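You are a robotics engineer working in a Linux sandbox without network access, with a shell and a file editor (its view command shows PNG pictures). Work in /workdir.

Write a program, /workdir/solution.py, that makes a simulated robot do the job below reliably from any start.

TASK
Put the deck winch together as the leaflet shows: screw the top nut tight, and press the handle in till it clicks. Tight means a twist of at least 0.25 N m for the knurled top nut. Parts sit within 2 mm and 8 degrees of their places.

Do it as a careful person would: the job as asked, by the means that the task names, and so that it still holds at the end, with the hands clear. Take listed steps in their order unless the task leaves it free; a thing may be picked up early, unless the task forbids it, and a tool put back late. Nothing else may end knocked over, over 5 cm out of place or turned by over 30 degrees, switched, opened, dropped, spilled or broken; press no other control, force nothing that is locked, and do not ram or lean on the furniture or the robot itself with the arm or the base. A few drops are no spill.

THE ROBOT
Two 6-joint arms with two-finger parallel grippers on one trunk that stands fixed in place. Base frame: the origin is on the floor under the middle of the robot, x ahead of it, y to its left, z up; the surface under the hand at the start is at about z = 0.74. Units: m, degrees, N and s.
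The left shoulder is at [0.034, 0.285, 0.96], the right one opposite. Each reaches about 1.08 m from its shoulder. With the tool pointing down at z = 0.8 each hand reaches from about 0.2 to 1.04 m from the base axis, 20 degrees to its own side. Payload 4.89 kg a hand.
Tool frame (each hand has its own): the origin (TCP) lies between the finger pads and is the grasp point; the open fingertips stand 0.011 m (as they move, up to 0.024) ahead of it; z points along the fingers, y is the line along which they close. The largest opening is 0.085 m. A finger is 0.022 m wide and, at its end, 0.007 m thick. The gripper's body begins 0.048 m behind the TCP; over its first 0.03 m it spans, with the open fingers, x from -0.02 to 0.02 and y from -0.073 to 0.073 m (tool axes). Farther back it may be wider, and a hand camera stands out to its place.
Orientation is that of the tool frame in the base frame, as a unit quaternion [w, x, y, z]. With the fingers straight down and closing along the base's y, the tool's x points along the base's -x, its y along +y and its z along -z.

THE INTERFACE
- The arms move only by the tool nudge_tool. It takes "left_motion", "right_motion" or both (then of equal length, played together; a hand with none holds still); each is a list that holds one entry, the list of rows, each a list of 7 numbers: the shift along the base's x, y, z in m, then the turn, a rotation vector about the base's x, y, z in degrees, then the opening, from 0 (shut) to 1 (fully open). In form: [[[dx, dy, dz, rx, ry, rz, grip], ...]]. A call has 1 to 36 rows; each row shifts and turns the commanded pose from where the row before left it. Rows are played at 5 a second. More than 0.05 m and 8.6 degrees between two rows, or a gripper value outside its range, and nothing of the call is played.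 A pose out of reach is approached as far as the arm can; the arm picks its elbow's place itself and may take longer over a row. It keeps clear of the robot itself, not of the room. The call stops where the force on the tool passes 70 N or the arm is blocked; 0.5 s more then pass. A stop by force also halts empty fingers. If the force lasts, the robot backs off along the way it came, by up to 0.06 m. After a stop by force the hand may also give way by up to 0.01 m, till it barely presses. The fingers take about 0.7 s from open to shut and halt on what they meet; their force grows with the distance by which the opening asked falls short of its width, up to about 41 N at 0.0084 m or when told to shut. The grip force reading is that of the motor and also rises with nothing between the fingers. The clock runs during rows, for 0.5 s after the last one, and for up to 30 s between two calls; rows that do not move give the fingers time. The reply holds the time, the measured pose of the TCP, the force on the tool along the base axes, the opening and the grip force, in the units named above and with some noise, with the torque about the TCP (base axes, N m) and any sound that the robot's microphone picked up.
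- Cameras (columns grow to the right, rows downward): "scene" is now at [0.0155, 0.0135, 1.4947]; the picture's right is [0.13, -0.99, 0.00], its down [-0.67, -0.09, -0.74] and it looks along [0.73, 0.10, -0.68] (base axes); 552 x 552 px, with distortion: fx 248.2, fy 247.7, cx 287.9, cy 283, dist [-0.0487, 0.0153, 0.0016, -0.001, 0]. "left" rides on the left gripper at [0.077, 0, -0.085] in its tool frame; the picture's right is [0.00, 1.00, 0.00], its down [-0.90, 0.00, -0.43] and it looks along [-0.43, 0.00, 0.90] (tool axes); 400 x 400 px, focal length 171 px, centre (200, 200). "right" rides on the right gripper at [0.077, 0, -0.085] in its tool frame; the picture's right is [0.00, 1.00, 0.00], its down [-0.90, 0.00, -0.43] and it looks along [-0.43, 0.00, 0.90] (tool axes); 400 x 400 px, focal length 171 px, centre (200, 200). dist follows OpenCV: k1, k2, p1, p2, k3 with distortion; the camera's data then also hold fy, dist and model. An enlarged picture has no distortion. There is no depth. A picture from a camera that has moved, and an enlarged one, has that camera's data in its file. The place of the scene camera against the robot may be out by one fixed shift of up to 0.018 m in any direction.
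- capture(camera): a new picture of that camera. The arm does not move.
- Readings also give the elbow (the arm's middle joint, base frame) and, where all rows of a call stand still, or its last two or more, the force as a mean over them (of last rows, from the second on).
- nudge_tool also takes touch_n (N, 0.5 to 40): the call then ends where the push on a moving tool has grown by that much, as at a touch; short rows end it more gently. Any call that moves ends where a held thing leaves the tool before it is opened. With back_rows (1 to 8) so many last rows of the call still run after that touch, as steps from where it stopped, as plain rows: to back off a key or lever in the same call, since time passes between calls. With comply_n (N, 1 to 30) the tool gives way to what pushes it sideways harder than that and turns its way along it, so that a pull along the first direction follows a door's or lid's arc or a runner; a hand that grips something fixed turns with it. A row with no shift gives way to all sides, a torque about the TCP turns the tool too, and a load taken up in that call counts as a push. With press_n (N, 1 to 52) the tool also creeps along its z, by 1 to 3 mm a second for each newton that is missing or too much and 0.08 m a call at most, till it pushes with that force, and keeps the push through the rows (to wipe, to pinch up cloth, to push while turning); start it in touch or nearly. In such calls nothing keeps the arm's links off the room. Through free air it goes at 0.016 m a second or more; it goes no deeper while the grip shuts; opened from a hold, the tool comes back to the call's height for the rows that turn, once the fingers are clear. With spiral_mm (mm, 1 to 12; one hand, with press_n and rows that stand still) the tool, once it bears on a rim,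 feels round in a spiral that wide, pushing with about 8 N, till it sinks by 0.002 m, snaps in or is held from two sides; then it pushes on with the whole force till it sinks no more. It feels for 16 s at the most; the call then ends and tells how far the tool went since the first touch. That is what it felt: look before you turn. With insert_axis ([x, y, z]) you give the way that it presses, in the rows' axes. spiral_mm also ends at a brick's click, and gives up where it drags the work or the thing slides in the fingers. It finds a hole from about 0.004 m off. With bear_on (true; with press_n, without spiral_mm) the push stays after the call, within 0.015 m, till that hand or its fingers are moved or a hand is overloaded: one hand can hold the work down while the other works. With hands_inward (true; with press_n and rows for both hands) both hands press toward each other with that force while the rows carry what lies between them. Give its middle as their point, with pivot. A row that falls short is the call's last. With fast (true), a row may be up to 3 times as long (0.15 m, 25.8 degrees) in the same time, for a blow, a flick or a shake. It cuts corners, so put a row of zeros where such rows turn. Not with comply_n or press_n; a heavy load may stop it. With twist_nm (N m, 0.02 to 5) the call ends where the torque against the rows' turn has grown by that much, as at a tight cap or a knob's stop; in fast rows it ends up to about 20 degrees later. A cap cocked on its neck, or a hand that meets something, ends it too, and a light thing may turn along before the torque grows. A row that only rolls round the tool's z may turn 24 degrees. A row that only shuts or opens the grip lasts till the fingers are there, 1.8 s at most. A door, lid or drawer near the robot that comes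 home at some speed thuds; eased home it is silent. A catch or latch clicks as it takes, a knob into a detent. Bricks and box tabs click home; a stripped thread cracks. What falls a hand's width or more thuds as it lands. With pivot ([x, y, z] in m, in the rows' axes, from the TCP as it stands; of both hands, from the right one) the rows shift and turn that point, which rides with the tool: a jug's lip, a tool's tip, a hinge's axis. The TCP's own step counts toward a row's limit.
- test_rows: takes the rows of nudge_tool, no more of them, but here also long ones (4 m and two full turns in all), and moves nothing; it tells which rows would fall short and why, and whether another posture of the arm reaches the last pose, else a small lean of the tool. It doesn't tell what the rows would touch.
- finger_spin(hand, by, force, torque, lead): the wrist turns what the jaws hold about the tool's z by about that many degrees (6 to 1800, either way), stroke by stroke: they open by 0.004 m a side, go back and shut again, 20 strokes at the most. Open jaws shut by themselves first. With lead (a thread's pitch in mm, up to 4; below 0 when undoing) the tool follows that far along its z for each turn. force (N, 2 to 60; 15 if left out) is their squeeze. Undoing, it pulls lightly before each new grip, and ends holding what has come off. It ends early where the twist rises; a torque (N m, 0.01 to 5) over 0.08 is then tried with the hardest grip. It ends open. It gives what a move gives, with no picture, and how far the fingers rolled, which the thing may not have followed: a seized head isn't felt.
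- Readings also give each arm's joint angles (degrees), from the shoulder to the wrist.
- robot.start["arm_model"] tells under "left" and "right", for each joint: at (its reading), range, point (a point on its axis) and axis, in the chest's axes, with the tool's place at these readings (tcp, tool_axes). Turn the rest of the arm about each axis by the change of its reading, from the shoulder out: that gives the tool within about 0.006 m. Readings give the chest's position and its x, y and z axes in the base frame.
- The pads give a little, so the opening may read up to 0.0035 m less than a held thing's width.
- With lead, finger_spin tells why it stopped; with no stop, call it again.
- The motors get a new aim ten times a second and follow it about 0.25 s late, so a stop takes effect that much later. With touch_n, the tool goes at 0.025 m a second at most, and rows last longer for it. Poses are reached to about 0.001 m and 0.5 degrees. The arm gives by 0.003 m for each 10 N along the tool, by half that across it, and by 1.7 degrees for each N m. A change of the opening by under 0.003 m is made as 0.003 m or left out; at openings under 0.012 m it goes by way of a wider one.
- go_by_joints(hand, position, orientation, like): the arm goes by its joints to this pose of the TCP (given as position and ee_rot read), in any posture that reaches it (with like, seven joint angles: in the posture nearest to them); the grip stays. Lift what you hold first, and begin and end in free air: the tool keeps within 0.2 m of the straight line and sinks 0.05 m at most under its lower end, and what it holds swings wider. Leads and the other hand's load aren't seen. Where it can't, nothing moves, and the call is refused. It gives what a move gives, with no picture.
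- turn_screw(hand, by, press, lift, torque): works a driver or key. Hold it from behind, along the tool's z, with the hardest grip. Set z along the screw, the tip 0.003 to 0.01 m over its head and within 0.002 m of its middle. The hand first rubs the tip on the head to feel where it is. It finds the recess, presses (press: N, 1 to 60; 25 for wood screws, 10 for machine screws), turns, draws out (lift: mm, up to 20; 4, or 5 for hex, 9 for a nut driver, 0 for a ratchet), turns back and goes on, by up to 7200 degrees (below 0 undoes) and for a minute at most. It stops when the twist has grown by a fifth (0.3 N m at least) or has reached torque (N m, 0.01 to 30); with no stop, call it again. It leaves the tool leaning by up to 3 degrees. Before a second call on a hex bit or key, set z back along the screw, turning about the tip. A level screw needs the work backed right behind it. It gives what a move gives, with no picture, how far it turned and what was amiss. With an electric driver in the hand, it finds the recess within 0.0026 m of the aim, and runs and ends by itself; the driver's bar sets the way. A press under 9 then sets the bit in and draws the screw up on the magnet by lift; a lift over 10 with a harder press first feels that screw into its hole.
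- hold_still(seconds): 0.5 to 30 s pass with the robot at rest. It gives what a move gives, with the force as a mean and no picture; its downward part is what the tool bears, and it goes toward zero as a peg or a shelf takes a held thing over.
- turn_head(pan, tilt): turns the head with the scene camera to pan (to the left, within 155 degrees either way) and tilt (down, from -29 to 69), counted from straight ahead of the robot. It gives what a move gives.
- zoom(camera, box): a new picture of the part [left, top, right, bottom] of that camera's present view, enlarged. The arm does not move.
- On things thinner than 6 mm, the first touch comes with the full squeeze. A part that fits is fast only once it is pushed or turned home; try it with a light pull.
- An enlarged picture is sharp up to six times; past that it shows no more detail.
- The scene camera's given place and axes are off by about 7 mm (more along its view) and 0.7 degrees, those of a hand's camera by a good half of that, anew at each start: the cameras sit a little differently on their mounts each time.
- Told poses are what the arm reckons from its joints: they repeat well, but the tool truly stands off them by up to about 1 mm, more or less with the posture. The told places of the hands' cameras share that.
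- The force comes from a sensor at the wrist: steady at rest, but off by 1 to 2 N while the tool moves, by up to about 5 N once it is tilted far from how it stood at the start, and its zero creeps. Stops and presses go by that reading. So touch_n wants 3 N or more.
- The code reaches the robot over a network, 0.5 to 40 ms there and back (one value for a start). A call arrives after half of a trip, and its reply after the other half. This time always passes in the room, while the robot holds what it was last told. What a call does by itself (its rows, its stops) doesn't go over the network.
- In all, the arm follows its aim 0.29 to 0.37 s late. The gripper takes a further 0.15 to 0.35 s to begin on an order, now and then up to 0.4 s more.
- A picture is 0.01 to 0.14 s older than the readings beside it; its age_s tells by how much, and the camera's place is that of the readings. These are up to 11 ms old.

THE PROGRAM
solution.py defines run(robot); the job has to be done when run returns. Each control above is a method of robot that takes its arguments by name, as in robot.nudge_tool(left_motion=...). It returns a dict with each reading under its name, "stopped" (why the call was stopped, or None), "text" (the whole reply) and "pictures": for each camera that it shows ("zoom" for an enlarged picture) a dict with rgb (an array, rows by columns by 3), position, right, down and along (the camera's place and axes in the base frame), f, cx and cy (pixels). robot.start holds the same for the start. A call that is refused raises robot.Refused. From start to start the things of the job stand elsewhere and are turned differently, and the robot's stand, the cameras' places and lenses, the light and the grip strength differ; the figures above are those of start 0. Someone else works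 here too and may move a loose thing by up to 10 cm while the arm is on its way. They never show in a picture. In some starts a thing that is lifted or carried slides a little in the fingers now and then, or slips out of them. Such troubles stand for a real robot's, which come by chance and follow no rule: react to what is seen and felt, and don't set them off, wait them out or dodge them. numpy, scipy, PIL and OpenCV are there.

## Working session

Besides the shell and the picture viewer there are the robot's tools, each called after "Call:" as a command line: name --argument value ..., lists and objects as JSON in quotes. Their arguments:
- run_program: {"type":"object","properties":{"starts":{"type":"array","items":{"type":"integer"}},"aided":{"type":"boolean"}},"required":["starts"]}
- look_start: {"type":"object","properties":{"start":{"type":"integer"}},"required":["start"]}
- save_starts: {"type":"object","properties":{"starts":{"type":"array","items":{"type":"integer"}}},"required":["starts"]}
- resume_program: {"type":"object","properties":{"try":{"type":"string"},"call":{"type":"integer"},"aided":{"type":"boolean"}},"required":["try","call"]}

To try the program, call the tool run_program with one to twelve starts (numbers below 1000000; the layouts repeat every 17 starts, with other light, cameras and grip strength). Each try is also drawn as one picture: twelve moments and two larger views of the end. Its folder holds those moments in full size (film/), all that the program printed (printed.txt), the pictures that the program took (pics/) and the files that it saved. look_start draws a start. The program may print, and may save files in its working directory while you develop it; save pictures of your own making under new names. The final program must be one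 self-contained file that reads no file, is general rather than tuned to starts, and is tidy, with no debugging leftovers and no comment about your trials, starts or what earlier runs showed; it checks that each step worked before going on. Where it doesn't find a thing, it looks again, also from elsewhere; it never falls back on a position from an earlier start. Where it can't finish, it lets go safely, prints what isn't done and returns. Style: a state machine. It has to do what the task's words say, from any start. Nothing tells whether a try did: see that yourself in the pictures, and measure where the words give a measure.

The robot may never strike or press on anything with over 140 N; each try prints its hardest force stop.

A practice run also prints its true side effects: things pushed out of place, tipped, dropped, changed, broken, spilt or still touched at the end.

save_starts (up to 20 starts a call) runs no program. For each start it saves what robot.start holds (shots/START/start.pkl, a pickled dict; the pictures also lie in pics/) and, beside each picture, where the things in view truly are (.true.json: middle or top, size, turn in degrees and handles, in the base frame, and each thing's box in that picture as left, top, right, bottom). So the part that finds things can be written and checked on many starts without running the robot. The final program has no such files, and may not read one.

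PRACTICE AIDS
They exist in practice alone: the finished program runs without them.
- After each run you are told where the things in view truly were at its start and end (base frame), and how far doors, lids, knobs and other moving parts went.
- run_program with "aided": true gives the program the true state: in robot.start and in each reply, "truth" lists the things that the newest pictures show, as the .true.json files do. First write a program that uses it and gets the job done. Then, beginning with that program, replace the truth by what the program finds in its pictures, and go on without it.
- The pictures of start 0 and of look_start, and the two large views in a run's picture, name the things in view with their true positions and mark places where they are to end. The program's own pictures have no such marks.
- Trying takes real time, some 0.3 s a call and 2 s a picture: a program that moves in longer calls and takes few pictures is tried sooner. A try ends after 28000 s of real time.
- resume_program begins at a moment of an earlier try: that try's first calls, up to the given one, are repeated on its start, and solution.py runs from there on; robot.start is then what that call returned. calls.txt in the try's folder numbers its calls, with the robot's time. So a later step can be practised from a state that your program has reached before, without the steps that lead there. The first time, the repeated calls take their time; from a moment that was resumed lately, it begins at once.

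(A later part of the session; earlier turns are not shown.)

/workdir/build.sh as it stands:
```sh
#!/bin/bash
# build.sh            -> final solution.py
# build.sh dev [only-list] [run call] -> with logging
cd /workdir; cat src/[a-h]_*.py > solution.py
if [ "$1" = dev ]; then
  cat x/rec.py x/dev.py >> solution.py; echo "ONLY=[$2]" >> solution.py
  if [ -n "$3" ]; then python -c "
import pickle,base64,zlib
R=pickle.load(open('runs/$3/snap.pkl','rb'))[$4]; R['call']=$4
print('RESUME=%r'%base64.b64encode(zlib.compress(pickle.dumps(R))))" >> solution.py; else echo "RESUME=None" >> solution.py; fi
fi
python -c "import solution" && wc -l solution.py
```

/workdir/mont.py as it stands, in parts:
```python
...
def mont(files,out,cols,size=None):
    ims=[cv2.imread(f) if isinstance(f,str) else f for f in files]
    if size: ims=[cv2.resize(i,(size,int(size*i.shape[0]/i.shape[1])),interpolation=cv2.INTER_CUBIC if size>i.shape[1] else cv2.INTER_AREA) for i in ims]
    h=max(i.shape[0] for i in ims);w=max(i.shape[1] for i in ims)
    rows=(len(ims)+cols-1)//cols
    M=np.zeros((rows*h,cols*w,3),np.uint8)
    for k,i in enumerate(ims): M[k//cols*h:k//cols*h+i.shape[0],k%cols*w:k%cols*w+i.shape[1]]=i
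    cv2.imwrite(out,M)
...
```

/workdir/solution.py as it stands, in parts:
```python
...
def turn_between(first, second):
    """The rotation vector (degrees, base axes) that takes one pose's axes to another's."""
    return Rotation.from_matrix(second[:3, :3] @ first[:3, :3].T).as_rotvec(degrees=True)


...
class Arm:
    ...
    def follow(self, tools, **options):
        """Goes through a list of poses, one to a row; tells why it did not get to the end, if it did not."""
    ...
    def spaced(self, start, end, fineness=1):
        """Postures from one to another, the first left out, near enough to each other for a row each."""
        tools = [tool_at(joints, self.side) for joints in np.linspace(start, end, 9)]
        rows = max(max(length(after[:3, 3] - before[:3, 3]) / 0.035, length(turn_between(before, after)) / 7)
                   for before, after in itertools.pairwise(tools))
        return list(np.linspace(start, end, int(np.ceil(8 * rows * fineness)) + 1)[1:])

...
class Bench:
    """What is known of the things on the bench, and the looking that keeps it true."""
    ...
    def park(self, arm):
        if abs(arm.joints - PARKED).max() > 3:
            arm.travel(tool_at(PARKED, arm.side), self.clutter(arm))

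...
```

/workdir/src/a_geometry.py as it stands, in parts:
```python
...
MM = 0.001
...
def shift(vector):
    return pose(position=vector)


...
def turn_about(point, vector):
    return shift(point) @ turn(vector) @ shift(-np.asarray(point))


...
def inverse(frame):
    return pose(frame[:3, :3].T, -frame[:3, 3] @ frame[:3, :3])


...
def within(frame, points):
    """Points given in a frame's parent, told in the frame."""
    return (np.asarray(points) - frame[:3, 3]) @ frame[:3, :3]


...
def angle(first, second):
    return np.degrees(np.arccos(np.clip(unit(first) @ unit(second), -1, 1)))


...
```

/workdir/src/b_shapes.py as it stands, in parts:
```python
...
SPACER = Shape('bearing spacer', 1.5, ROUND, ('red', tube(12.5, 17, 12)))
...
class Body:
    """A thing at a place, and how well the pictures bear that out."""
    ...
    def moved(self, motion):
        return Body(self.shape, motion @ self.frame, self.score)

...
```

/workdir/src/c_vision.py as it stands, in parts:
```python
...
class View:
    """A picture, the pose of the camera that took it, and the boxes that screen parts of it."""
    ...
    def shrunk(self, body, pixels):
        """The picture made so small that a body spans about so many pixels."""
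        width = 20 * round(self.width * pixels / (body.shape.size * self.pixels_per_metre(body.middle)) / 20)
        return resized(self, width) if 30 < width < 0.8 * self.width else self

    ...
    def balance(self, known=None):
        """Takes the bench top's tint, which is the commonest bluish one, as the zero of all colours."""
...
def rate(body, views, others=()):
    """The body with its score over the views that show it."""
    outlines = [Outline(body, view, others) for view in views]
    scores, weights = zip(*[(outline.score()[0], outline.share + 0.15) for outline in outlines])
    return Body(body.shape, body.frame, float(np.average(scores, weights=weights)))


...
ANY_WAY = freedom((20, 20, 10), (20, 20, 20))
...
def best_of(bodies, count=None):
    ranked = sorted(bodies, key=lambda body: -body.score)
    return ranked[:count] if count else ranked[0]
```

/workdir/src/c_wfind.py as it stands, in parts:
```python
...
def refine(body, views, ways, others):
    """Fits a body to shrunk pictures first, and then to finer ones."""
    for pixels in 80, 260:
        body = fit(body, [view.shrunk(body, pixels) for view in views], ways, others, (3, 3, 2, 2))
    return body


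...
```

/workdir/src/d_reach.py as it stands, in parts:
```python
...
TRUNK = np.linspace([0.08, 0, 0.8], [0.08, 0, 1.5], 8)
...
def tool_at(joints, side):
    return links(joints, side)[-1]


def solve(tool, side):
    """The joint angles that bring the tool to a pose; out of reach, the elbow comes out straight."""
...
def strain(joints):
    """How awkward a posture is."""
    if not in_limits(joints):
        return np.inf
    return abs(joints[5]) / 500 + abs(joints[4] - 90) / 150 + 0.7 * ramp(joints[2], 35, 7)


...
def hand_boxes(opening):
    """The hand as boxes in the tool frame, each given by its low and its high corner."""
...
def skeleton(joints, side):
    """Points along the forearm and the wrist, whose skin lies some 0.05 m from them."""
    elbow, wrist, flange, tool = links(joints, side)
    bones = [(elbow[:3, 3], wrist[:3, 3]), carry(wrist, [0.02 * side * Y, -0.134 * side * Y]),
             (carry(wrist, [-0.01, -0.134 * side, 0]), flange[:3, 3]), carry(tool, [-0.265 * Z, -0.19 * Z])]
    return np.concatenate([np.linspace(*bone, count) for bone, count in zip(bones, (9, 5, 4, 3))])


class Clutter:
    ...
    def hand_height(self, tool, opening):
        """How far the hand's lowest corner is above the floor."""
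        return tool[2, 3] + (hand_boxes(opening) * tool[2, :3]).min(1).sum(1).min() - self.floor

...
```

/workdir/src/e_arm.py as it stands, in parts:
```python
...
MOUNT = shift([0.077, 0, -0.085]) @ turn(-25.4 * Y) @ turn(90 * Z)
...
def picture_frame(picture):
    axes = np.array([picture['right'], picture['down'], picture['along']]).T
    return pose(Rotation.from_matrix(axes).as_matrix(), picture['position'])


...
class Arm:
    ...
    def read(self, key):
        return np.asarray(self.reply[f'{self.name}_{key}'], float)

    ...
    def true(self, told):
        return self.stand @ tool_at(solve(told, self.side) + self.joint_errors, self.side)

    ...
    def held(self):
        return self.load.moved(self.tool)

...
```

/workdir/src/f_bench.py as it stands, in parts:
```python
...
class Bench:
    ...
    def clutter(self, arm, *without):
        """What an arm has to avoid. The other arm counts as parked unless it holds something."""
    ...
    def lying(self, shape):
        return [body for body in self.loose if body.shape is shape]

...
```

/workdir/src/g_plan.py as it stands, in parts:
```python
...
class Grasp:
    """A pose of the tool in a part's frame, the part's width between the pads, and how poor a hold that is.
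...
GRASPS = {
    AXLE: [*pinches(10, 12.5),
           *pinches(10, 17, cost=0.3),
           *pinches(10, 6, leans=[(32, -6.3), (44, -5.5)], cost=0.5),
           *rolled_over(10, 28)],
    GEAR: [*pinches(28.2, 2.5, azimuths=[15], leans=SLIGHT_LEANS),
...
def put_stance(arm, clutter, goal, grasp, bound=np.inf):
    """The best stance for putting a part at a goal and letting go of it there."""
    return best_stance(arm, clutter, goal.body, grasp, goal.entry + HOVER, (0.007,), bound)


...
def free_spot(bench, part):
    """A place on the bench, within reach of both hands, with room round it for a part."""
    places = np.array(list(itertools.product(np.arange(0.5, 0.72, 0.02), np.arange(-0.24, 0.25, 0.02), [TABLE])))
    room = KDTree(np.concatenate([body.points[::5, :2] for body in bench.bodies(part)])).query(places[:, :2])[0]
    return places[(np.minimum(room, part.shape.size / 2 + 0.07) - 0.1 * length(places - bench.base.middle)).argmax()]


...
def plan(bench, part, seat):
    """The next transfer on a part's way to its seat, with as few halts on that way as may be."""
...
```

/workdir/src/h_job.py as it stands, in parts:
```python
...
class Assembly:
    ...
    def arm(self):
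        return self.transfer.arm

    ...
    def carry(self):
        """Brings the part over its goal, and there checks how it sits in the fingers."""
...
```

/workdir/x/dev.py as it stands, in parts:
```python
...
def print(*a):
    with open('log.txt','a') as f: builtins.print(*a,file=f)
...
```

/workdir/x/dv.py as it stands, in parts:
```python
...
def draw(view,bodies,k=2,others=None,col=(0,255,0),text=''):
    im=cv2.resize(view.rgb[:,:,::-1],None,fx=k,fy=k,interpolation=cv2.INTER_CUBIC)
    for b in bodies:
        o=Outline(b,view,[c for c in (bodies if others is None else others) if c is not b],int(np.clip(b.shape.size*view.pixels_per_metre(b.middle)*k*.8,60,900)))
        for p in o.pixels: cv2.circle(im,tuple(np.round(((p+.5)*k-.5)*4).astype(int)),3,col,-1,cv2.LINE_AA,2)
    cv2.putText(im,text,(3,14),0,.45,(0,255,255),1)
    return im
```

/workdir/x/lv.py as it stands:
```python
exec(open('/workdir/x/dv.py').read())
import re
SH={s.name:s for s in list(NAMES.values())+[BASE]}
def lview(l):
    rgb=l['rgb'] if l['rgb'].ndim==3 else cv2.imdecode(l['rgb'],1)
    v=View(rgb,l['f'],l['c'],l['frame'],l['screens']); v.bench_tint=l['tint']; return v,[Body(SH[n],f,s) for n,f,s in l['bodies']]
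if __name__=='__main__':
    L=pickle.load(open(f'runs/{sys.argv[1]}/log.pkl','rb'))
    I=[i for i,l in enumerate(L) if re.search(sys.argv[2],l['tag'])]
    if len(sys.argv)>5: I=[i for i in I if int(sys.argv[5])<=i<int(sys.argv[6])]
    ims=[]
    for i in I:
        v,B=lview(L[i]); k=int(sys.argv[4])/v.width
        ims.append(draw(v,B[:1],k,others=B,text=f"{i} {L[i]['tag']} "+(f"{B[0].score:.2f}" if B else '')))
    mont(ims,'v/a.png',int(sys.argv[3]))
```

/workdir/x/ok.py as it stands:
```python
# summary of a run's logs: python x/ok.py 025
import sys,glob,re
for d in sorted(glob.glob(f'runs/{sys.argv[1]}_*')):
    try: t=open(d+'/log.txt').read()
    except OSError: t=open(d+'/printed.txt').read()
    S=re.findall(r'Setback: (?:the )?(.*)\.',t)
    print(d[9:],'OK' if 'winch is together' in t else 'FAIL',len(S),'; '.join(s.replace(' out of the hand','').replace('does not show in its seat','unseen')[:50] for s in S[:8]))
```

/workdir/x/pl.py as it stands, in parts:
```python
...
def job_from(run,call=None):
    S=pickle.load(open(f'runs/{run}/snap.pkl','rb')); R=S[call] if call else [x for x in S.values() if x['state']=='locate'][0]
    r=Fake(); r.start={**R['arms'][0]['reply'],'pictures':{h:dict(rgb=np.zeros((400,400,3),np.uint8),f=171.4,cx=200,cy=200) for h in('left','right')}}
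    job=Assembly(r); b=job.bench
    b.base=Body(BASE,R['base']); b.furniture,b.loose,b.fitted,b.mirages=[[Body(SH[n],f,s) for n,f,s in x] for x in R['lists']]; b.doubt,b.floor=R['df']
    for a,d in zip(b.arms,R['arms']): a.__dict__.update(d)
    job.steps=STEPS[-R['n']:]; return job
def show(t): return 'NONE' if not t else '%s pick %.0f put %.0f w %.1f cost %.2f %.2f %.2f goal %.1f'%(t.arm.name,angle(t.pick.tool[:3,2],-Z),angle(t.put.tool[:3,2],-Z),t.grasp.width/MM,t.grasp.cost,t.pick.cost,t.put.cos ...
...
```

```bash
cd /workdir; python x/ok.py 036; for s in 154 150 152 153; do echo "=== $s"; grep -n -E -B7 -A7 "Setback|gauged" runs/036_start$s/log.txt | cut -c1-190; done
```

```text
start150 OK 0 
start152 OK 1 left arm was stopped on its way: the arm fell shor
start153 OK 0 
start154 OK 0 
=== 154
75-[159 t429 r393 c61] approach gear
76-   plan left pick lean 3 put lean 3 w 28.2 cost 0.25 0.03 1.22 goal 0.0 
77-[162 t438 r399 c61] grasp gear
78-   163 touch_=6 [ 0.22  0.35 -0.87  0.18 -0.15  0.01] F [-0.3 -0.1  0.4] M [-0.02 -0.03 -0.01] w 44.0 0.1 
79-[165 t446 r406 c61] carry gear
80-   load False 0.33 [-0.01 -0.19 -0.01  0.   -0.46  0.36] nominal err [ 0.4 -0.6  0.4] tt 0
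81-[167 t453 r416 c62] gauge gear
82:   gauged 0.89 [-0.43 -0.18  0.52  0.26 -0.7  -7.23] err [ 0.4 -0.4 -0.3] tt 0
83-[172 t475 r442 c65] carry gear
84-[173 t481 r450 c65] insert gear
85-   174 touch_=4 [ 0.74  0.7  21.14 -0.04  0.24 -0.11] F [-0.4 -0.4 -0.2] M [0.06 0.   0.01] w 27.5 41.0 
86-   175 touch_=4 [ 0.73  0.8  15.14 -0.04  0.24 -0.11] F [-0.3 -0.4 -0.1] M [ 0.06 -0.01  0.02] w 27.5 40.6 
87-   176 touch_=4 [ 0.63  0.6   5.74 -0.04  0.24 -0.11] F [-0.3 -0.9  0. ] M [0.12 0.01 0.02] w 27.5 40.6 
88-   177 touch_=4 [ 0.53  0.8  -0.26 -0.04  0.24 -0.11] F [-0.5 -0.3  1. ] M [ 0.   -0.05  0.02] w 27.5 40.5 ['stopped in row 10 (left hand): TOUCH']
89-[179 t494 r464 c65] inspect gear
--
241-   study handle 0.84 [ 855.6 -427.7  797.4] yaw -85 tilt 0 err [0.6 0.3 0.4] tt 0
242-[368 t1084 r1051 c91] approach handle
243-   plan right pick lean 0 put lean 0 w 20.5 cost 0.00 0.15 0.20 goal 0.0 
244-[371 t1090 r1056 c91] grasp handle
245-   372 touch_=6 [-0.17 -0.1   1.15 -0.35  0.06 -0.16] F [-0.1 -0.7 -0.5] M [0.09 0.   0.02] w 36.0 0.0 
246-[374 t1098 r1064 c91] carry handle
247-[375 t1102 r1071 c91] gauge handle
248:   gauged 0.72 [-0.21  0.24 -0.92 -0.77  0.16  0.1 ] err [ 0.8 -0.   0.6] tt 0
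249-[383 t1130 r1111 c95] carry handle
250-[384 t1132 r1114 c95] insert handle
251-   385 touch_=4 [ 0.23 -0.1  20.43 -0.12 -0.08  0.07] F [-0.2 -1.  -2.2] M [ 0.2  -0.01  0.02] w 20.3 40.6 
252-   386 touch_=4 [ 0.42  0.09 14.23 -0.12 -0.08  0.07] F [-0.2 -1.2 -2.1] M [ 0.22 -0.05  0.04] w 20.3 41.0 
253-   387 touch_=4 [ 0.71 -0.01  6.43 -0.12 -0.08  0.07] F [ 0.  -1.5 -2. ] M [ 0.28 -0.01  0.02] w 20.3 41.0 
254-   388 touch_=4 [ 0.4  -0.01  2.43 -0.12 -0.4   0.06] F [-0.5 -1.1  0.2] M [ 0.16 -0.11  0.06] w 20.3 40.5 ['stopped in row 8 (right hand): TOUCH']
255-[390 t1144 r1127 c95] locate handle
=== 150
235-   study handle 0.83 [ 820.4 -398.7  797.1] yaw -95 tilt 0 err [0.4 0.3 0.1] tt 0
236-[357 t1022 r987 c104] approach handle
237-   plan right pick lean 0 put lean 0 w 20.5 cost 0.00 0.18 0.20 goal 0.0 
238-[360 t1027 r991 c105] grasp handle
239-   361 touch_=6 [ 0.29  0.33  0.3  -0.12  0.27  0.15] F [-0.6 -0.8  1.6] M [ 0.09 -0.07  0.  ] w 36.7 0.0 
240-[363 t1035 r998 c105] carry handle
241-[364 t1039 r1003 c105] gauge handle
242:   gauged 0.70 [ 0.6   0.62 -0.36  0.36  0.41 -0.15] err [0.7 1.  0.2] tt 1
243-[373 t1071 r1046 c109] carry handle
244-[374 t1073 r1048 c109] insert handle
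245-   375 touch_=4 [-0.19 -0.2  20.24 -0.04 -0.06  0.07] F [-0.2 -0.8 -0.5] M [ 0.17  0.01 -0.02] w 20.4 50.8 
246-   376 touch_=4 [ 0.21  0.2  14.34 -0.04 -0.06  0.07] F [-0.5 -0.9 -0.5] M [ 0.28 -0.13 -0.02] w 20.4 50.3 
247-   377 touch_=4 [ 0.41  0.3   6.04 -0.04 -0.06  0.07] F [-0.5 -0.9 -0.7] M [ 0.18 -0.06  0.  ] w 20.4 51.1 
248-   378 touch_=4 [ 0.51  0.2   1.43 -0.12  0.03  0.07] F [ 0.1 -1.7  2.3] M [0.31 0.24 0.01] w 20.4 50.4 ['stopped in row 8 (right hand): TOUCH']
249-[380 t1085 r1062 c109] locate handle
=== 152
246-[376 t1077 r1035 c89] approach handle
247-   plan right pick lean 1 put lean 0 w 26.4 cost 0.60 0.06 0.00 goal 0.0 
248-[379 t1084 r1042 c89] grasp handle
249-   380 touch_=6 [ 0.52  0.29 -0.84  0.03  0.1  -0.01] F [0.3 0.4 0.9] M [-0.03  0.05  0.01] w 42.8 0.0 
250-[382 t1092 r1050 c89] carry handle
251-[383 t1096 r1054 c89] gauge handle
252-   386 SHORT [ 55.  23.  74. 121. 123.  48.] [ 3.87 48.26 53.01  1.22  1.25  0.69] F [-1.8 -0.2 -1.7] M [ 0.06 -0.39 -0.02] w 59.2 0.1 
253:Setback: the left arm was stopped on its way: the arm fell short.
254-[386 t1105 r1066 c90] recover handle
255-[386 t1105 r1066 c90] put_aside handle
256-[388 t1117 r1082 c90] set_down handle
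257-   389 touch_=4 [ 0.17 -0.28  6.43  0.2   0.01  0.3 ] F [-0.4  0.2 -0.7] M [-0.08 -0.11  0.  ] w 26.0 41.8 
258-   390 touch_=4 [ 0.38 -0.57 -3.37  0.54  0.39  0.4 ] F [ 0.3  0.3 -0.8] M [-0.07  0.01  0.  ] w 26.0 41.1 ['stopped in row 13 (right hand): TOUCH']
259-[392 t1126 r1092 c90] locate handle
260-   study handle 0.82 [497.9 240.6 781. ] yaw -45 tilt 8 err [-0.1 -0.4  0. ] tt 8
261-[398 t1142 r1111 c91] approach handle
262-   plan right pick lean 8 put lean 0 w 20.5 cost 0.00 0.23 0.19 goal 0.0 
263-[403 t1156 r1123 c91] grasp handle
264-   404 touch_=6 [-0.07 -0.68  0.16 -0.02  0.22  0.06] F [0.8 0.5 0.7] M [-0.09  0.1   0.02] w 36.0 0.1 
265-[406 t1164 r1130 c92] carry handle
266-[407 t1171 r1137 c92] gauge handle
267:   gauged 0.70 [ 0.55  0.29 -1.32 -0.05  0.25 -0.35] err [0.2 0.  1.3] tt 0
268-[415 t1197 r1175 c96] carry handle
269-[416 t1199 r1177 c96] insert handle
270-   417 touch_=4 [ 0.77  0.6  20.06  0.09 -0.11  0.3 ] F [ 0.2  0.3 -0.5] M [0.04 0.03 0.01] w 20.4 41.8 
271-   418 touch_=4 [ 0.27  0.8  15.06  0.01 -0.03 -0.03] F [ 0.2  0.1 -1.1] M [0.07 0.06 0.  ] w 20.4 41.5 
272-   419 touch_=4 [ 0.37  0.4   5.57  0.01 -0.03 -0.03] F [ 0.   1.  -1.2] M [0.05 0.08 0.01] w 20.4 41.7 
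273-   420 touch_=4 [ 0.17  0.7   2.47 -0.07 -0.27 -0.03] F [-0.6 -0.2  1.9] M [-0.01 -0.07  0.08] w 20.4 42.2 ['stopped in row 7 (right hand): TOUCH']
274-[422 t1211 r1189 c96] locate handle
=== 153
43-[114 t307 r308 c69] approach gear axle
44-   plan right pick lean 0 put lean 0 w 10.0 cost 0.17 0.02 0.41 goal 0.0 
45-[118 t324 r319 c69] grasp gear axle
46-   119 touch_=6 [-0.28 -0.15 -0.13 -0.07  0.24 -0.23] F [ 0.3 -0.4  0.3] M [0.06 0.05 0.01] w 26.1 0.0 
47-[121 t332 r325 c69] carry gear axle
48-   load False 0.79 [ 0.83  0.88  0.66 -0.14  0.35  0.08] nominal err [0.3 1.5 0.2] tt 0
49-[123 t337 r330 c70] gauge gear axle
50:   gauged 0.73 [ 1.34 -0.29 -0.35  2.86 -1.41 -1.59] err [-0.2 -0.2  0.1] tt 0
51-[128 t352 r347 c72] carry gear axle
52-[129 t356 r351 c72] insert gear axle
53-   130 touch_=4 [-0.07  0.38 13.16  0.06 -0.08 -0.13] F [ 0.2 -0.2  0.2] M [0.04 0.01 0.01] w 9.6 50.1 
54-   131 touch_=4 [ 0.13 -0.32  8.47  0.14 -0.16 -0.13] F [ 0.1 -1.6  3.6] M [0.03 0.03 0.01] w 9.6 49.9 
55-   132 touch_=4 [ 0.13 -0.52  4.27  0.06 -0.08 -0.13] F [ 0.1 -1.  -0.4] M [ 0.01 -0.01  0.01] w 9.6 49.2 
56-   133 touch_=4 [ 0.14 -0.72  0.47  0.06 -0.08 -0.13] F [ 0.  -1.1  0.6] M [0.04 0.02 0.02] w 9.6 50.0 ['stopped in row 8 (right hand): TOUCH']
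57-[135 t368 r361 c72] inspect gear axle
--
62-[140 t378 r370 c74] approach gear
63-   plan left pick lean 0 put lean 0 w 28.2 cost 0.17 0.02 0.13 goal 0.0 
64-[145 t394 r380 c74] grasp gear
65-   146 touch_=6 [ 0.17 -0.37  0.6  -0.04 -0.08  0.1 ] F [-0.4  0.7 -0.8] M [-0.1  -0.06  0.02] w 44.6 0.0 
66-[148 t402 r388 c74] carry gear
67-   load False 0.34 [ 0.2  -0.41  0.16  0.33 -1.    0.68] nominal err [ 0.4  0.2 -0.4] tt 1
68-[150 t407 r395 c74] gauge gear
69:   gauged 0.85 [ 0.83 -0.2  -0.51 -0.91 -0.87 -7.5 ] err [0.8 1.  0. ] tt 1
70-[155 t426 r421 c77] carry gear
71-[156 t432 r428 c78] insert gear
72-   157 touch_=4 [-0.14  0.25 21.08 -0.06 -0.23 -0.  ] F [ 0.8  0.8 -2. ] M [-0.12  0.1   0.02] w 27.1 48.1 
73-   158 touch_=4 [-0.35  0.55 14.98 -0.06 -0.23 -0.  ] F [ 0.8  0.4 -1.6] M [-0.05  0.11  0.02] w 27.1 48.4 
74-   159 touch_=4 [-0.45  0.45  5.98 -0.06 -0.23 -0.  ] F [-0.1  0.8 -2.1] M [-0.11 -0.02  0.01] w 27.1 47.7 
75-   160 touch_=4 [-0.25  0.35  0.18 -0.23 -0.24 -0.  ] F [-0.2  0.1 -0.6] M [-0.02 -0.05  0.02] w 27.1 48.4 ['stopped in row 10 (left hand): TOUCH']
76-[162 t444 r441 c78] inspect gear
--
266-   study handle 0.94 [540.3  -0.9 754.3] yaw 174 tilt 90 err [ 0.3  1.1 -0.7] tt 88
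267-[416 t1239 r1263 c129] approach handle
268-   plan right pick lean 55 put lean 35 w 26.4 cost 1.18 0.24 0.01 goal 1.3 handle 0.00 [752.3  67.2 907.5] yaw 120 tilt 0
269-[419 t1249 r1270 c129] grasp handle
270-   420 touch_=6 [-0.06 -0.21 -0.82 -0.16  0.    0.25] F [-1.3  0.1 -0.9] M [-0.08 -0.16  0.18] w 41.9 0.1 
271-[422 t1257 r1276 c129] carry handle
272-[423 t1264 r1282 c129] gauge handle
273:   gauged 0.79 [ 1.37 -0.16  1.97  0.57 -1.87  0.18] err [ 0.9  1.3 -0.4] tt 2
274-[431 t1284 r1306 c134] carry handle
275-[432 t1286 r1308 c134] insert handle
276-   433 touch_=4 [ 0.42  0.6  20.14  0.04 -0.11 -0.2 ] F [-1.  -2.  -0.3] M [0.26 0.06 0.12] w 26.7 50.0 
277-   434 touch_=4 [ 0.32 -0.2  14.74 -0.1   0.19  0.04] F [ 0.3 -2.2 -0.3] M [0.19 0.02 0.21] w 26.7 49.6 
278-   435 touch_=4 [ 0.42 -0.2   6.04  0.11  0.37  0.01] F [-0.6 -2.  -0.4] M [0.22 0.01 0.16] w 26.7 49.7 
279-   436 touch_=4 [-0.18 -0.    0.54 -0.15 -0.19  0.12] F [-0.2 -1.7  1.5] M [0.25 0.02 0.16] w 26.7 49.1 ['stopped in row 11 (right hand): TOUCH']
280-[438 t1298 r1320 c134] locate handle
```

```bash
cd /workdir && cat > x/t154.py <<'E'
exec(open('x/pl.py').read())
import json
S=pickle.load(open('runs/036_start154/snap.pkl','rb'))
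call=[c for c,x in S.items() if x['state']=='locate' and x['n']==6][0]; print(call)
job=job_from('036_start154',call); b=job.bench
part=b.lying(SPACER)[0]; t=plan(b,part,job.seat); print(show(t)); arm=t.arm
def pic(n,a):
    j=json.load(open(f'runs/035_start154/pics/{n}_zoom.json')); rgb=cv2.imread(f'runs/035_start154/pics/{n}_zoom.png')[:,:,::-1].copy()
    v=View(rgb,j['f'],(j['cx']-.5,j['cy']-.5),picture_frame(j)); tool=a.true(v.frame@inverse(MOUNT)); v.frame=tool@a.mount; v.balance(a.bench_tint); return v,tool
v1,tool=pic(311,arm); v2,_=pic(313,arm.partner); v1.screens=v2.screens=[(tool,*x) for x in hand_boxes(.034)[:9]]
best=None
for g in GRASPS[SPACER]:
    if abs(angle((tool@inverse(g.frame))[:3,2],Z))<10:
        nom=Body(SPACER,tool@inverse(g.frame)); print('nominal grasp',g.cost,angle(tool[:3,2],-Z))
        pads=carry(tool,.015*Z); small=[v.shrunk(nom,40) for v in (v1,v2)]
        M=[shift(tool[:3,:3]@[x,0,z]*MM)@turn_about(pads,k*tool[:3,1]) for x,z,k in itertools.product(range(-8,9,2),range(-4,11,2),range(-30,31,10))]
        s=best_of(refine(x,[v1,v2],ANY_WAY,()) for x in [nom]+best_of([rate(nom.moved(m),small) for m in M],4))
        print(s.score,within(tool,s.middle)/MM,within(tool,nom.middle)/MM,angle(s.axis,nom.axis)); best=s
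mont([draw(v,[best],1.2) for v in (v1,v2)],'v/a.png',2)
b.loose.remove(part); cl=b.clutter(arm); load=best.moved(inverse(tool)); held=Grasp(inverse(load.frame),.0338); spot=free_spot(b,best)
for way,body in (standing,best),(as_it_lies,part),(as_it_lies,best):
    for h in 0,3,7,15:
        G=way(body,spot+h*MM*Z); print(way.__name__,h,sum(bool(put_stance(arm,cl,g,held)) for g in G),round(cl.hand_height(G[0].body.frame@held.frame,.0338)/MM,1))
E
python x/t154.py
```

```text
260
left pick 38 put 38 w 34.0 cost 0.87 0.49 0.62 goal 0.0
nominal grasp 0.7 38.34199308562711
0.7832190144652823 [ 6.896  1.166 16.473] [ 5.5    0.    21.842] 5.001270161540647
nominal grasp 0.8666666666666667 38.34199308562711
0.7824489656548653 [ 6.879  1.157 16.485] [ 5.438  0.    20.709] 3.5866035838432264
nominal grasp 1.0 38.34199308562711
0.7667148655294045 [ 6.805  1.184 16.355] [ 5.473  0.    21.234] 11.776717378535123
standing 0 0 -2.3
standing 3 1 0.7
standing 7 1 4.7
standing 15 1 12.7
as_it_lies 0 0 -2.3
as_it_lies 3 12 0.7
as_it_lies 7 12 4.7
as_it_lies 15 12 12.7
as_it_lies 0 0 -0.5
as_it_lies 3 12 2.5
as_it_lies 7 12 6.5
as_it_lies 15 12 14.5
```

View /workdir/v/a.png

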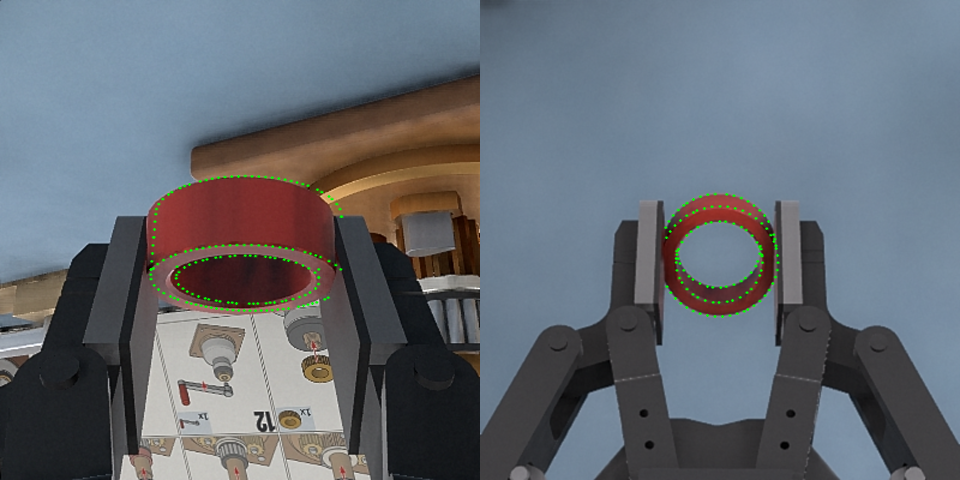

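```bash
cd /workdir && sed -n 1,49p src/d_reach.py; grep -h "SHORT" runs/0[2-3]*/log.txt | cut -c1-150; for d in $(grep -l "SHORT" runs/0[2-3]*/log.txt); do echo $d; grep -B1 SHORT $d | grep '^\[' ; done; cat > x/t152.py <<'E'
exec(open('x/pl.py').read())
L=pickle.load(open('runs/036_start152/log.pkl','rb')); l=[l for l in L if l['tag'].startswith('gauge#38')][0]
job=job_from('036_start152'); left,right=job.bench.arms
rj=solve(right.true(l['told']),-1); print(rj, l['told'][:3,3])
lj=np.array([55,23,74,121,123,48.]); now=tool_at(lj,1); goal=shift(-np.array([3.87,48.26,53.01])*MM)@now
other=np.r_[skeleton(rj,-1),carry(tool_at(rj,-1),[-0.03 * Z, 0.05 * X - 0.1 * Z])]
for t in now,goal:
    j=solve(t,1); bones=skeleton(j,1); ex=np.r_[bones,carry(t,[(0,0,0),(0.06,0,-0.1),(0,0.03,-0.06),(0,-0.03,-0.06)])]
    d,i=KDTree(other).query(ex); print(j,t[:3,3],d.min(),d.argmin(),i[d.argmin()],KDTree(TRUNK).query(ex)[0].min(),strain(j)); print(d)
E
python x/t152.py
```

```text
# ---------------------------------------------------------------- reach and clearance

WIDEST = 0.085
SHOULDER = np.array([0.06, 0.42, 0.96])
UPPER_ARM, FOREARM, WRIST_OFFSET, WRIST_LINK, HAND = 0.425, 0.392, 0.134, 0.1, 0.242
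TRUNK = np.linspace([0.08, 0, 0.8], [0.08, 0, 1.5], 8)
JOINT_LIMITS = np.array([(-100, 100), (-60, 100), (7, 150), (-40, 190), (35, 145), (-168, 168)]).T


def links(joints, side):
    """The frames of the elbow, the first and the last wrist joint, and the tool. The left side is 1, the right -1."""
    pan, lift, bend, pitch, sway, roll = joints
    elbow = shift(SHOULDER * [1, side, 1]) @ turn(-side * pan * Z) @ turn(lift * Y) @ shift(UPPER_ARM * Z)
    wrist = elbow @ turn(bend * Y) @ shift(FOREARM * Z) @ turn(-pitch * Y)
    flange = wrist @ shift([WRIST_LINK, -WRIST_OFFSET * side, 0]) @ turn(side * (sway - 90) * X) @ turn(side * roll * Z)
    return elbow, wrist, flange, flange @ turn(180 * Y) @ shift(HAND * Z)


def tool_at(joints, side):
    return links(joints, side)[-1]


def solve(tool, side):
    """The joint angles that bring the tool to a pose; out of reach, the elbow comes out straight."""
    x, y, z = carry(tool, -HAND * Z) - SHOULDER * [1, side, 1]
    out = np.sqrt(max(x * x + y * y - WRIST_OFFSET ** 2, 0))
    pan = heading([x, y]) + heading([out, WRIST_OFFSET * side])
    hand = turn(-pan * Z)[:3, :3] @ tool[:3, :3] * [-1, 1, -1]
    dip = np.arctan2(hand[0, 2], hand[2, 2])
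    out, z = out - WRIST_LINK * np.cos(dip), z + WRIST_LINK * np.sin(dip)
    bend = np.arccos(np.clip((out * out + z * z - UPPER_ARM ** 2 - FOREARM ** 2) / (2 * UPPER_ARM * FOREARM), -1, 1))
    lift = np.arctan2(out, z) - np.arctan2(FOREARM * np.sin(bend), UPPER_ARM + FOREARM * np.cos(bend))
    sway, roll = np.arcsin(np.clip(-hand[1, 2], -1, 1)), np.arctan2(hand[1, 0], hand[1, 1])
    return np.degrees([-side * np.radians(pan), lift, bend, lift + bend - dip, np.pi / 2 + side * sway, side * roll])


def in_limits(joints):
    return bool(((joints > JOINT_LIMITS[0]) & (joints < JOINT_LIMITS[1])).all())


def strain(joints):
    """How awkward a posture is."""
    if not in_limits(joints):
        return np.inf
    return abs(joints[5]) / 500 + abs(joints[4] - 90) / 150 + 0.7 * ramp(joints[2], 35, 7)


   494 SHORT [ 21.  54.  41.  95.  90. -69.] [  0.1    0.2  -18.3    0.     0.65   0.  ] F [ 0.1  0.5 -0.3] M [-0.08  0.01 -0.04] w 0.0 33.7 
   436 SHORT [ 14.  45.  56. 101.  90. -76.] [ -0.28   0.01 -11.     0.     0.     0.  ] F [-0.4 -0.4 -0.4] M [ 0.07 -0.08 -0.04] w 0.0 28.1 
   390 SHORT [ 22.  46.  56. 102.  90. -68.] [  0.11   0.1  -23.6    0.     0.65  -0.  ] F [ 0.7  0.7 -0.6] M [-0.09  0.11 -0.01] w 0.0 35.0 
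   403 SHORT [ 25.  50.  47.  98.  90. -64.] [  0.2   -0.2  -19.3    0.08   0.57  -0.08] F [ 0.1  0.5 -0.8] M [-0.08  0.01 -0.03] w 0.0 30.7 
   401 SHORT [ 19.  64.  21.  86.  90. -71.] [  0.19   0.31 -20.6   -0.08   0.57  -0.  ] F [-1.1 -0.4  0. ] M [ 0.06 -0.16 -0.02] w 0.0 31.9 
   316 SHORT [-17.  55.  73. 161.  78. 163.] [ 0.02  0.01 -5.49 -0.    0.    0.  ] F [-0.7  1.4  1.5] M [-0.1   0.11 -0.08] w 33.5 0.1 
   389 SHORT [21. 72. 29. 38. 98. -4.] [ 2.22 -1.33  6.66 -0.3  -0.94 -0.15] F [ 3.2 -6.5 11. ] M [ 0.07 -0.23 -0.25] w 57.1 38.9 
   390 SHORT [ 24.  51.  64.  72. 105. 164.] [-2.71  1.   -6.78 -0.74 -1.04 -0.33] F [-0.2 -0.7 -6.6] M [ 0.24  0.14 -0.05] w 57.1 38.5 
   597 SHORT [ 16.  58.  33.  90.  90. -74.] [ -0.1    0.1  -11.3    0.16   0.32  -0.08] F [ 0.6  0.7 -0.3] M [-0.11  0.1  -0.01] w 0.0 32.9 
   659 SHORT [ 18.  49.  51. 100.  90. -73.] [  0.12  -0.19 -25.3   -0.     0.49  -0.  ] F [-0.2  0.9 -0.8] M [-0.1  -0.04 -0.05] w 0.0 33.1 
   479 SHORT [ 16.  58.  34.  92.  90. -74.] [  0.3   -0.3  -20.1    0.     0.49   0.08] F [-0.7  0.3 -0.3] M [-0.06 -0.11  0.02] w 0.0 33.5 
   488 SHORT [ 16.  58.  34.  92.  90. -74.] [  0.21  -0.1  -20.2    0.     0.49  -0.  ] F [ 0.6 -1.4  0. ] M [0.27 0.13 0.02] w 0.0 26.3 
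   371 SHORT [ 51.  26.  78. 133. 122.  43.] [4.51 7.53 1.08 0.54 0.18 0.55] F [ 0.3  1.2 -0.6] M [-0.11 -0.03 -0.09] w 58.1 0.0 
   397 SHORT [ 28.  56.  38.  94.  90. -62.] [  0.09   0.41 -25.1    0.     0.65  -0.  ] F [ 0.2  0.1 -0.1] M [-0.01  0.01  0.  ] w 0.0 32.8 
   420 SHORT [ 18.  49.  50.  99.  90. -72.] [ -0.5   -0.4  -19.     0.     0.49   0.08] F [ 1.2 -0.1  0.5] M [-0.02  0.18  0.01] w 0.0 29.7 
   485 SHORT [ 18.  49.  50.  99.  90. -73.] [  0.1   -0.   -19.4   -0.     0.65  -0.  ] F [-0.1  0.6  0.2] M [-0.11 -0.01 -0.02] w 0.0 41.9 
   427 SHORT [ 18.  49.  50.  99.  90. -73.] [  0.21   0.   -19.2   -0.16   0.65   0.  ] F [-0.3 -0.1  0.3] M [ 0.03 -0.02  0.  ] w 0.0 33.6 
   407 SHORT [ 25.  34.  76. 111.  90. -65.] [  0.2    0.3  -22.6   -0.16   0.65   0.  ] F [-0.3  0.2  0. ] M [-0.03 -0.02  0.01] w 0.0 40.4 
   412 SHORT [ 27.  43.  60. 103.  90. -63.] [ -0.29   0.19 -18.3   -0.08   0.57  -0.  ] F [0.9 0.7 0. ] M [-0.13  0.12 -0.02] w 0.0 29.9 
   398 SHORT [ 28.  56.  36.  92.  90. -62.] [ -0.39   0.1  -10.9    0.    -0.    -0.  ] F [-0.1 -1.5 -0.4] M [ 0.2  -0.02 -0.01] w 0.0 34.6 
   424 SHORT [ 33.  55.  40.  94.  90. -57.] [  0.1   -0.3  -18.7    0.     0.65   0.  ] F [ 1.1 -1.   0.3] M [ 0.12  0.17 -0.01] w 0.0 24.8 
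   374 SHORT [ 55.  23.  74. 121. 123.  48.] [ 3.78 47.96 52.98  1.04  1.18  1.  ] F [-3.2 -0.2 -0.9] M [ 0.09 -0.35  0.05] w 57.9 0.1 
   422 SHORT [ 33.  54.  41.  95.  90. -57.] [ -0.2    0.3  -24.4    0.08   0.57  -0.  ] F [ 0.3 -0.9 -0.1] M [ 0.11  0.03 -0.01] w 0.0 29.3 
   421 SHORT [ 16.  58.  34.  92.  90. -74.] [  0.2    0.1  -19.6   -0.     0.81  -0.  ] F [ 0.6 -0.6  0.3] M [0.1  0.08 0.01] w 0.0 33.3 
   372 SHORT [ 51.  26.  78. 133. 121.  43.] [4.84 7.56 0.72 0.24 0.27 0.36] F [-0.1  2.4  2.2] M [-0.26  0.19 -0.23] w 58.1 0.1 
   396 SHORT [ 28.  56.  36.  93.  90. -62.] [  0.     0.3  -18.     0.     0.65  -0.49] F [0.4 0.1 0.8] M [-0.01  0.06 -0.03] w 0.0 31.3 
   503 SHORT [ 55.  23.  74. 122. 123.  48.] [ 3.24 46.76 52.95  0.79  1.17  0.96] F [-0.6 -0.7  1.6] M [0.09 0.09 0.02] w 57.9 0.1 
   551 SHORT [ 33.  54.  41.  96.  90. -57.] [  0.1    0.1  -25.2   -0.     0.49  -0.  ] F [-0.2 -0.5 -0.1] M [0.06 0.   0.  ] w 0.0 29.4 
   571 SHORT [ 14.  45.  57. 102.  90. -76.] [ -0.2    0.   -19.1    0.     0.65  -0.  ] F [ 0.9  0.2 -0.5] M [-0.05  0.13 -0.04] w 0.0 29.1 
   599 SHORT [ 17.  49.  50.  99.  90. -73.] [ -0.    -0.1  -18.5    0.08   0.57   0.  ] F [-0.2 -1.1  1. ] M [ 0.19 -0.04 -0.02] w 0.0 39.8 
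   474 SHORT [ 27.  43.  61. 104.  90. -64.] [  0.2    1.4  -18.5    0.     0.49  -0.  ] F [ 0.7 -0.3 -0.4] M [0.   0.11 0.01] w 0.0 38.0 
   523 SHORT [ 28.  56.  37.  93.  90. -62.] [  0.41  -0.91 -20.     0.08   0.24   0.08] F [ 0.  -1.9  0.4] M [0.26 0.01 0.  ] w 0.0 31.2 
   553 SHORT [ 33.  54.  40.  95.  90. -57.] [ -0.     0.8  -10.7    0.    -0.16   0.  ] F [ 1.  -0.1 -0.7] M [ 0.01  0.15 -0.02] w 0.0 31.7 
   420 SHORT [ 55.  23.  74. 121. 124.  49.] [ 2.51 47.37 53.49  0.85  1.08  1.31] F [ 3.   0.2 -1.9] M [ 0.    0.13 -0.04] w 59.2 0.0 
   467 SHORT [ 33.  55.  40.  94.  90. -57.] [ -0.6    0.   -19.3    0.16   0.65  -0.  ] F [ 0.5  0.4 -0.1] M [-0.07  0.07 -0.01] w 0.0 32.5 
   613 SHORT [ 21.  53.  41.  94.  90. -69.] [  0.1    0.   -10.3   -0.     0.16   0.  ] F [ 0.4 -1.   0.2] M [0.13 0.07 0.  ] w 0.0 42.0 
   666 SHORT [ 21.  53.  41.  95.  90. -69.] [ -0.4   0.1 -10.5   0.    0.    0. ] F [ 0.1 -0.6 -0.4] M [0.08 0.04 0.02] w 0.0 42.0 
   448 SHORT [ 14.  46.  57. 103.  90. -76.] [ -0.1    0.2  -24.5    0.08   0.57  -0.08] F [-0.6 -1.5  0.1] M [ 0.2  -0.06 -0.02] w 0.0 33.6 
   563 SHORT [ 22.  46.  56. 102.  90. -68.] [ -0.19   0.   -18.7   -0.16   0.16  -0.  ] F [ 0.7  0.2 -0.6] M [-0.07  0.1   0.  ] w 0.0 30.1 
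   508 SHORT [ 16.  58.  33.  91.  90. -74.] [  0.09   0.1  -18.5    0.     0.65  -0.49] F [1.3 0.  0.8] M [0.   0.21 0.  ] w 0.0 41.4 
   631 SHORT [ 16.  58.  34.  92.  90. -74.] [  0.1    0.   -20.1   -0.     0.49  -0.  ] F [ 1.4 -0.1 -0.3] M [ 0.01  0.18 -0.01] w 0.0 34.5 
   391 SHORT [ 28.  56.  37.  93.  90. -62.] [ -0.29   0.2  -19.6    0.08   0.41   0.41] F [ 0.  -0.1 -0.4] M [ 0.08  0.02 -0.01] w 0.0 39.2 
   236 SHORT [ 30.  42.  86. 166.  81. -12.] [ 2.61  5.2  -6.    0.55 -0.15  0.5 ] F [-1.6  0.5 -1.9] M [-0.18 -0.32  0.03] w 49.6 0.0 
   386 SHORT [ 55.  23.  74. 121. 123.  48.] [ 3.87 48.26 53.01  1.22  1.25  0.69] F [-1.8 -0.2 -1.7] M [ 0.06 -0.39 -0.02] w 59.2 0.1 
   433 SHORT [ 33.  55.  40.  94.  90. -57.] [  0.4   -0.3  -20.    -0.08   0.41  -0.  ] F [-0.3  0.6  0.3] M [-0.07 -0.06 -0.01] w 0.0 29.8 
   463 SHORT [ 21.  54.  41.  95.  90. -69.] [  0.    -0.1  -19.1   -0.16   0.32  -0.  ] F [ 0.5 -1.  -0.9] M [0.14 0.07 0.01] w 0.0 33.8 
   400 SHORT [ 14.  46.  56. 102.  90. -76.] [  0.43  -0.19 -19.21  -0.     0.65   0.  ] F [-0.2 -1.1 -1. ] M [ 0.15 -0.05  0.  ] w 0.0 29.7 
runs/023_start102/log.txt
runs/023_start103/log.txt
runs/023_start104/log.txt
runs/023_start105/log.txt
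runs/023_start106/log.txt
runs/023_start107/log.txt
[315 t829 r889 c97] recover gear
runs/024_start40/log.txt
[388 t1016 r1243 c91] carry drum
[389 t1022 r1254 c92] put_aside drum
runs/024_start43/log.txt
runs/025_start107/log.txt
runs/025_start108/log.txt
runs/025_start109/log.txt
[369 t1141 r2146 c163] gauge handle
runs/025_start111/log.txt
runs/025_start112/log.txt
runs/025_start113/log.txt
runs/025_start114/log.txt
runs/025_start115/log.txt
runs/025_start116/log.txt
runs/025_start117/log.txt
runs/025_start118/log.txt
[371 t1078 r2028 c159] gauge handle
runs/027_start125/log.txt
runs/027_start126/log.txt
[370 t1151 r2042 c137] gauge handle
runs/028_start135/log.txt
[500 t1466 r2533 c186] gauge handle
runs/028_start137/log.txt
runs/030_start45/log.txt
runs/030_start47/log.txt
runs/030_start48/log.txt
runs/030_start49/log.txt
runs/030_start50/log.txt
[417 t1166 r1222 c98] gauge handle
runs/031_start51/log.txt
runs/032_start51/log.txt
runs/033_start52/log.txt
runs/033_start53/log.txt
runs/033_start56/log.txt
runs/033_start57/log.txt
runs/036_start150/log.txt
runs/036_start152/log.txt
[383 t1096 r1054 c89] gauge handle
runs/036_start153/log.txt
runs/036_start154/log.txt
[ -1.848  21.805  87.852 109.589  90.01   -1.854] [ 0.691 -0.306  0.98 ]
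[ 55.  23.  74. 121. 123.  48.] [ 0.476 -0.178  1.159] 0.17108198560683927 24 14 0.2109022574844387 0.31600000000000006
[0.712 0.67  0.63  0.59  0.541 0.492 0.443 0.394 0.346 0.345 0.347 0.352 0.339 0.317 0.325 0.297 0.269 0.243 0.244 0.243 0.245 0.175 0.248 0.21  0.171]
[ 57.572  30.119  70.863 123.417 124.014  50.835] [ 0.472 -0.227  1.106] 0.16920492983527155 24 14 0.20848083837305154 0.3284305528954962
[0.667 0.626 0.586 0.54  0.491 0.443 0.394 0.346 0.298 0.295 0.301 0.313 0.3   0.283 0.292 0.259 0.227 0.196 0.193 0.199 0.204 0.177 0.244 0.194 0.169]
```

```bash
cd /workdir && grep -h SHORT runs/036_start152/log.txt | head -1; ./build.sh && cat >> solution.py <<'E'


def run(robot):
    np.set_printoptions(precision=3, suppress=True, linewidth=200)
    b = Bench(robot); left, right = b.arms
    for a in b.arms: b.park(a)
    def to(arm, j):
        return arm.follow([tool_at(x, arm.side) for x in arm.spaced(arm.joints, np.array(j, float))])
    def test(j):
        P = [left.aim] + [tool_at(x, 1) for x in left.spaced(left.joints, np.array(j, float))]
        rows = [[*map(float, np.r_[q[:3, 3] - p[:3, 3], turn_between(p, q)]), 0.7] for p, q in itertools.pairwise(P)]
        print('TEST', j, robot.test_rows(left_motion=[rows])['text'][:500])
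    goal = [57.572, 30.119, 70.863, 123.417, 124.014, 50.835]
    print(to(left, [30, 5, 80, 110, 110, 40]), left.joints)
    test(goal)
    print(to(right, [-1.848, 15, 87.852, 102.8, 90.01, -1.854]), right.joints)
    print(to(right, [-1.848, 21.805, 87.852, 109.589, 90.01, -1.854]), right.joints)
    test(goal)
    print(to(left, [50, 12, 79, 118, 122, 45]), left.joints)
    test(goal)
    print(to(left, goal), left.joints, [x for x in left.reply['text'].split('\n') if not x.startswith(('left_', 'right_'))])
    print(to(left, [30, 5, 80, 110, 110, 40]), left.joints)
E
```

```text
   236 SHORT [ 30.  42.  86. 166.  81. -12.] [ 2.61  5.2  -6.    0.55 -0.15  0.5 ] F [-1.6  0.5 -1.9] M [-0.18 -0.32  0.03] w 49.6 0.0 
2177 solution.py
```

Call:
run_program --starts '[16]' --aided true

```text
start 16: the program ran to its end; ended at 22 s after 11 calls; force stops 0; side effects: none; picture: runs/037_start16/film.png
truly, at the start (base frame, m): winch gear middle [0.551, 0.249, 0.747], turned 151.0 degrees; winch pawl middle [0.537, -0.084, 0.75], turned -72.0 degrees; roller bearing middle [0.563, -0.155, 0.751], turned 153.0 degrees; gear axle middle [0.594, 0.064, 0.754], turned 148.0 degrees; winch gear middle [0.51, -0.025, 0.747], turned -170.0 degrees; winch pawl middle [0.655, -0.336, 0.75], turned 130.0 degrees; roller bearing middle [0.835, -0.098, 0.751], turned 97.0 degrees; thrust washer middle [0.758, 0.117, 0.763], turned -90.0 degrees; bearing spacer middle [0.624, -0.469, 0.746], turned 66.0 degrees; winch drum middle [0.528, -0.272, 0.784], turned 30.0 degrees; top ring middle [0.755, 0.025, 0.765], turned -90.0 degrees; knurled top nut middle [0.614, -0.006, 0.754], turned 79.0 degrees; winch handle middle [0.783, -0.376, 0.792], turned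 -76.0 degrees; winch parts board middle [0.71, 0.065, 0.753], turned -90.0 degrees; handle rest middle [0.775, -0.46, 0.754], turned -90.0 degrees
truly, at the end (base frame, m): winch gear middle [0.551, 0.249, 0.747], turned 151.0 degrees; winch pawl middle [0.537, -0.084, 0.75], turned -72.0 degrees; roller bearing middle [0.563, -0.155, 0.751], turned 153.0 degrees; winch gear middle [0.51, -0.025, 0.747], turned -170.0 degrees; winch pawl middle [0.655, -0.336, 0.75], turned 130.0 degrees; roller bearing middle [0.835, -0.098, 0.751], turned 97.0 degrees; thrust washer middle [0.758, 0.117, 0.763], turned -90.0 degrees; bearing spacer middle [0.624, -0.469, 0.746], turned 66.0 degrees; winch drum middle [0.528, -0.272, 0.784], turned 30.0 degrees; top ring middle [0.755, 0.025, 0.765], turned -90.0 degrees; knurled top nut middle [0.614, -0.006, 0.754], turned 79.0 degrees; winch handle middle [0.783, -0.376, 0.792], turned -76.0 degrees; leaflet middle [0.931, -0.377, 0.873], turned -90.0 degrees; handle rest middle [0.775, -0.46, 0.754], turned -90.0 degrees; winch parts board middle [0.71, 0.065, 0.753], turned -90.0 degrees
None [ 29.986   5.012  79.958 109.862 109.964  39.979]
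TEST [57.572, 30.119, 70.863, 123.417, 124.014, 50.835] every row is in reach
None [ -1.939  14.819  88.072 102.998  89.767  -1.71 ]
None [ -1.95   21.624  88.144 109.875  89.767  -1.721]
TEST [57.572, 30.119, 70.863, 123.417, 124.014, 50.835] left hand would fall short: row 10, 11 (row 10: the arm would meet the other arm; short by 0.01 m and 0.0 degrees; no clear posture reaches the last pose from here; it does with the tool turned by [-11.0, 0.0, -10.0] degrees about the base axes)
None [ 49.9    12.046  78.788 117.717 121.896  45.02 ]
TEST [57.572, 30.119, 70.863, 123.417, 124.014, 50.835] left hand would fall short: row 4, 5, 6 (row 4: the arm would meet the other arm; short by 0.005 m and 0.0 degrees; no clear posture reaches the last pose from here; it does with the tool turned by [-11.0, 0.0, -10.0] degrees about the base axes)
the arm fell short [ 54.893  23.53   73.976 121.63  123.476  49.005] ['t: 19.2', 'left hand out of reach, approached as far as the arm can: row 4 (row 4: the arm would meet the other arm; short by 0.005 m and 0.0 degrees)', "left joints allow a turn about the tool's z of: [220.0, -120.0]", 'chest position: [0.0, -0.0002, 0.96]', 'chest axes: [[1.0, -0.0001, 0.0], [0.0001, 1.0, 0.0001], [0.0, -0.0001, 1.0]]', 'head pan, tilt: [-7.8, 48.9]']
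None [ 29.916   5.047  79.953 109.977 109.842  39.921]
```

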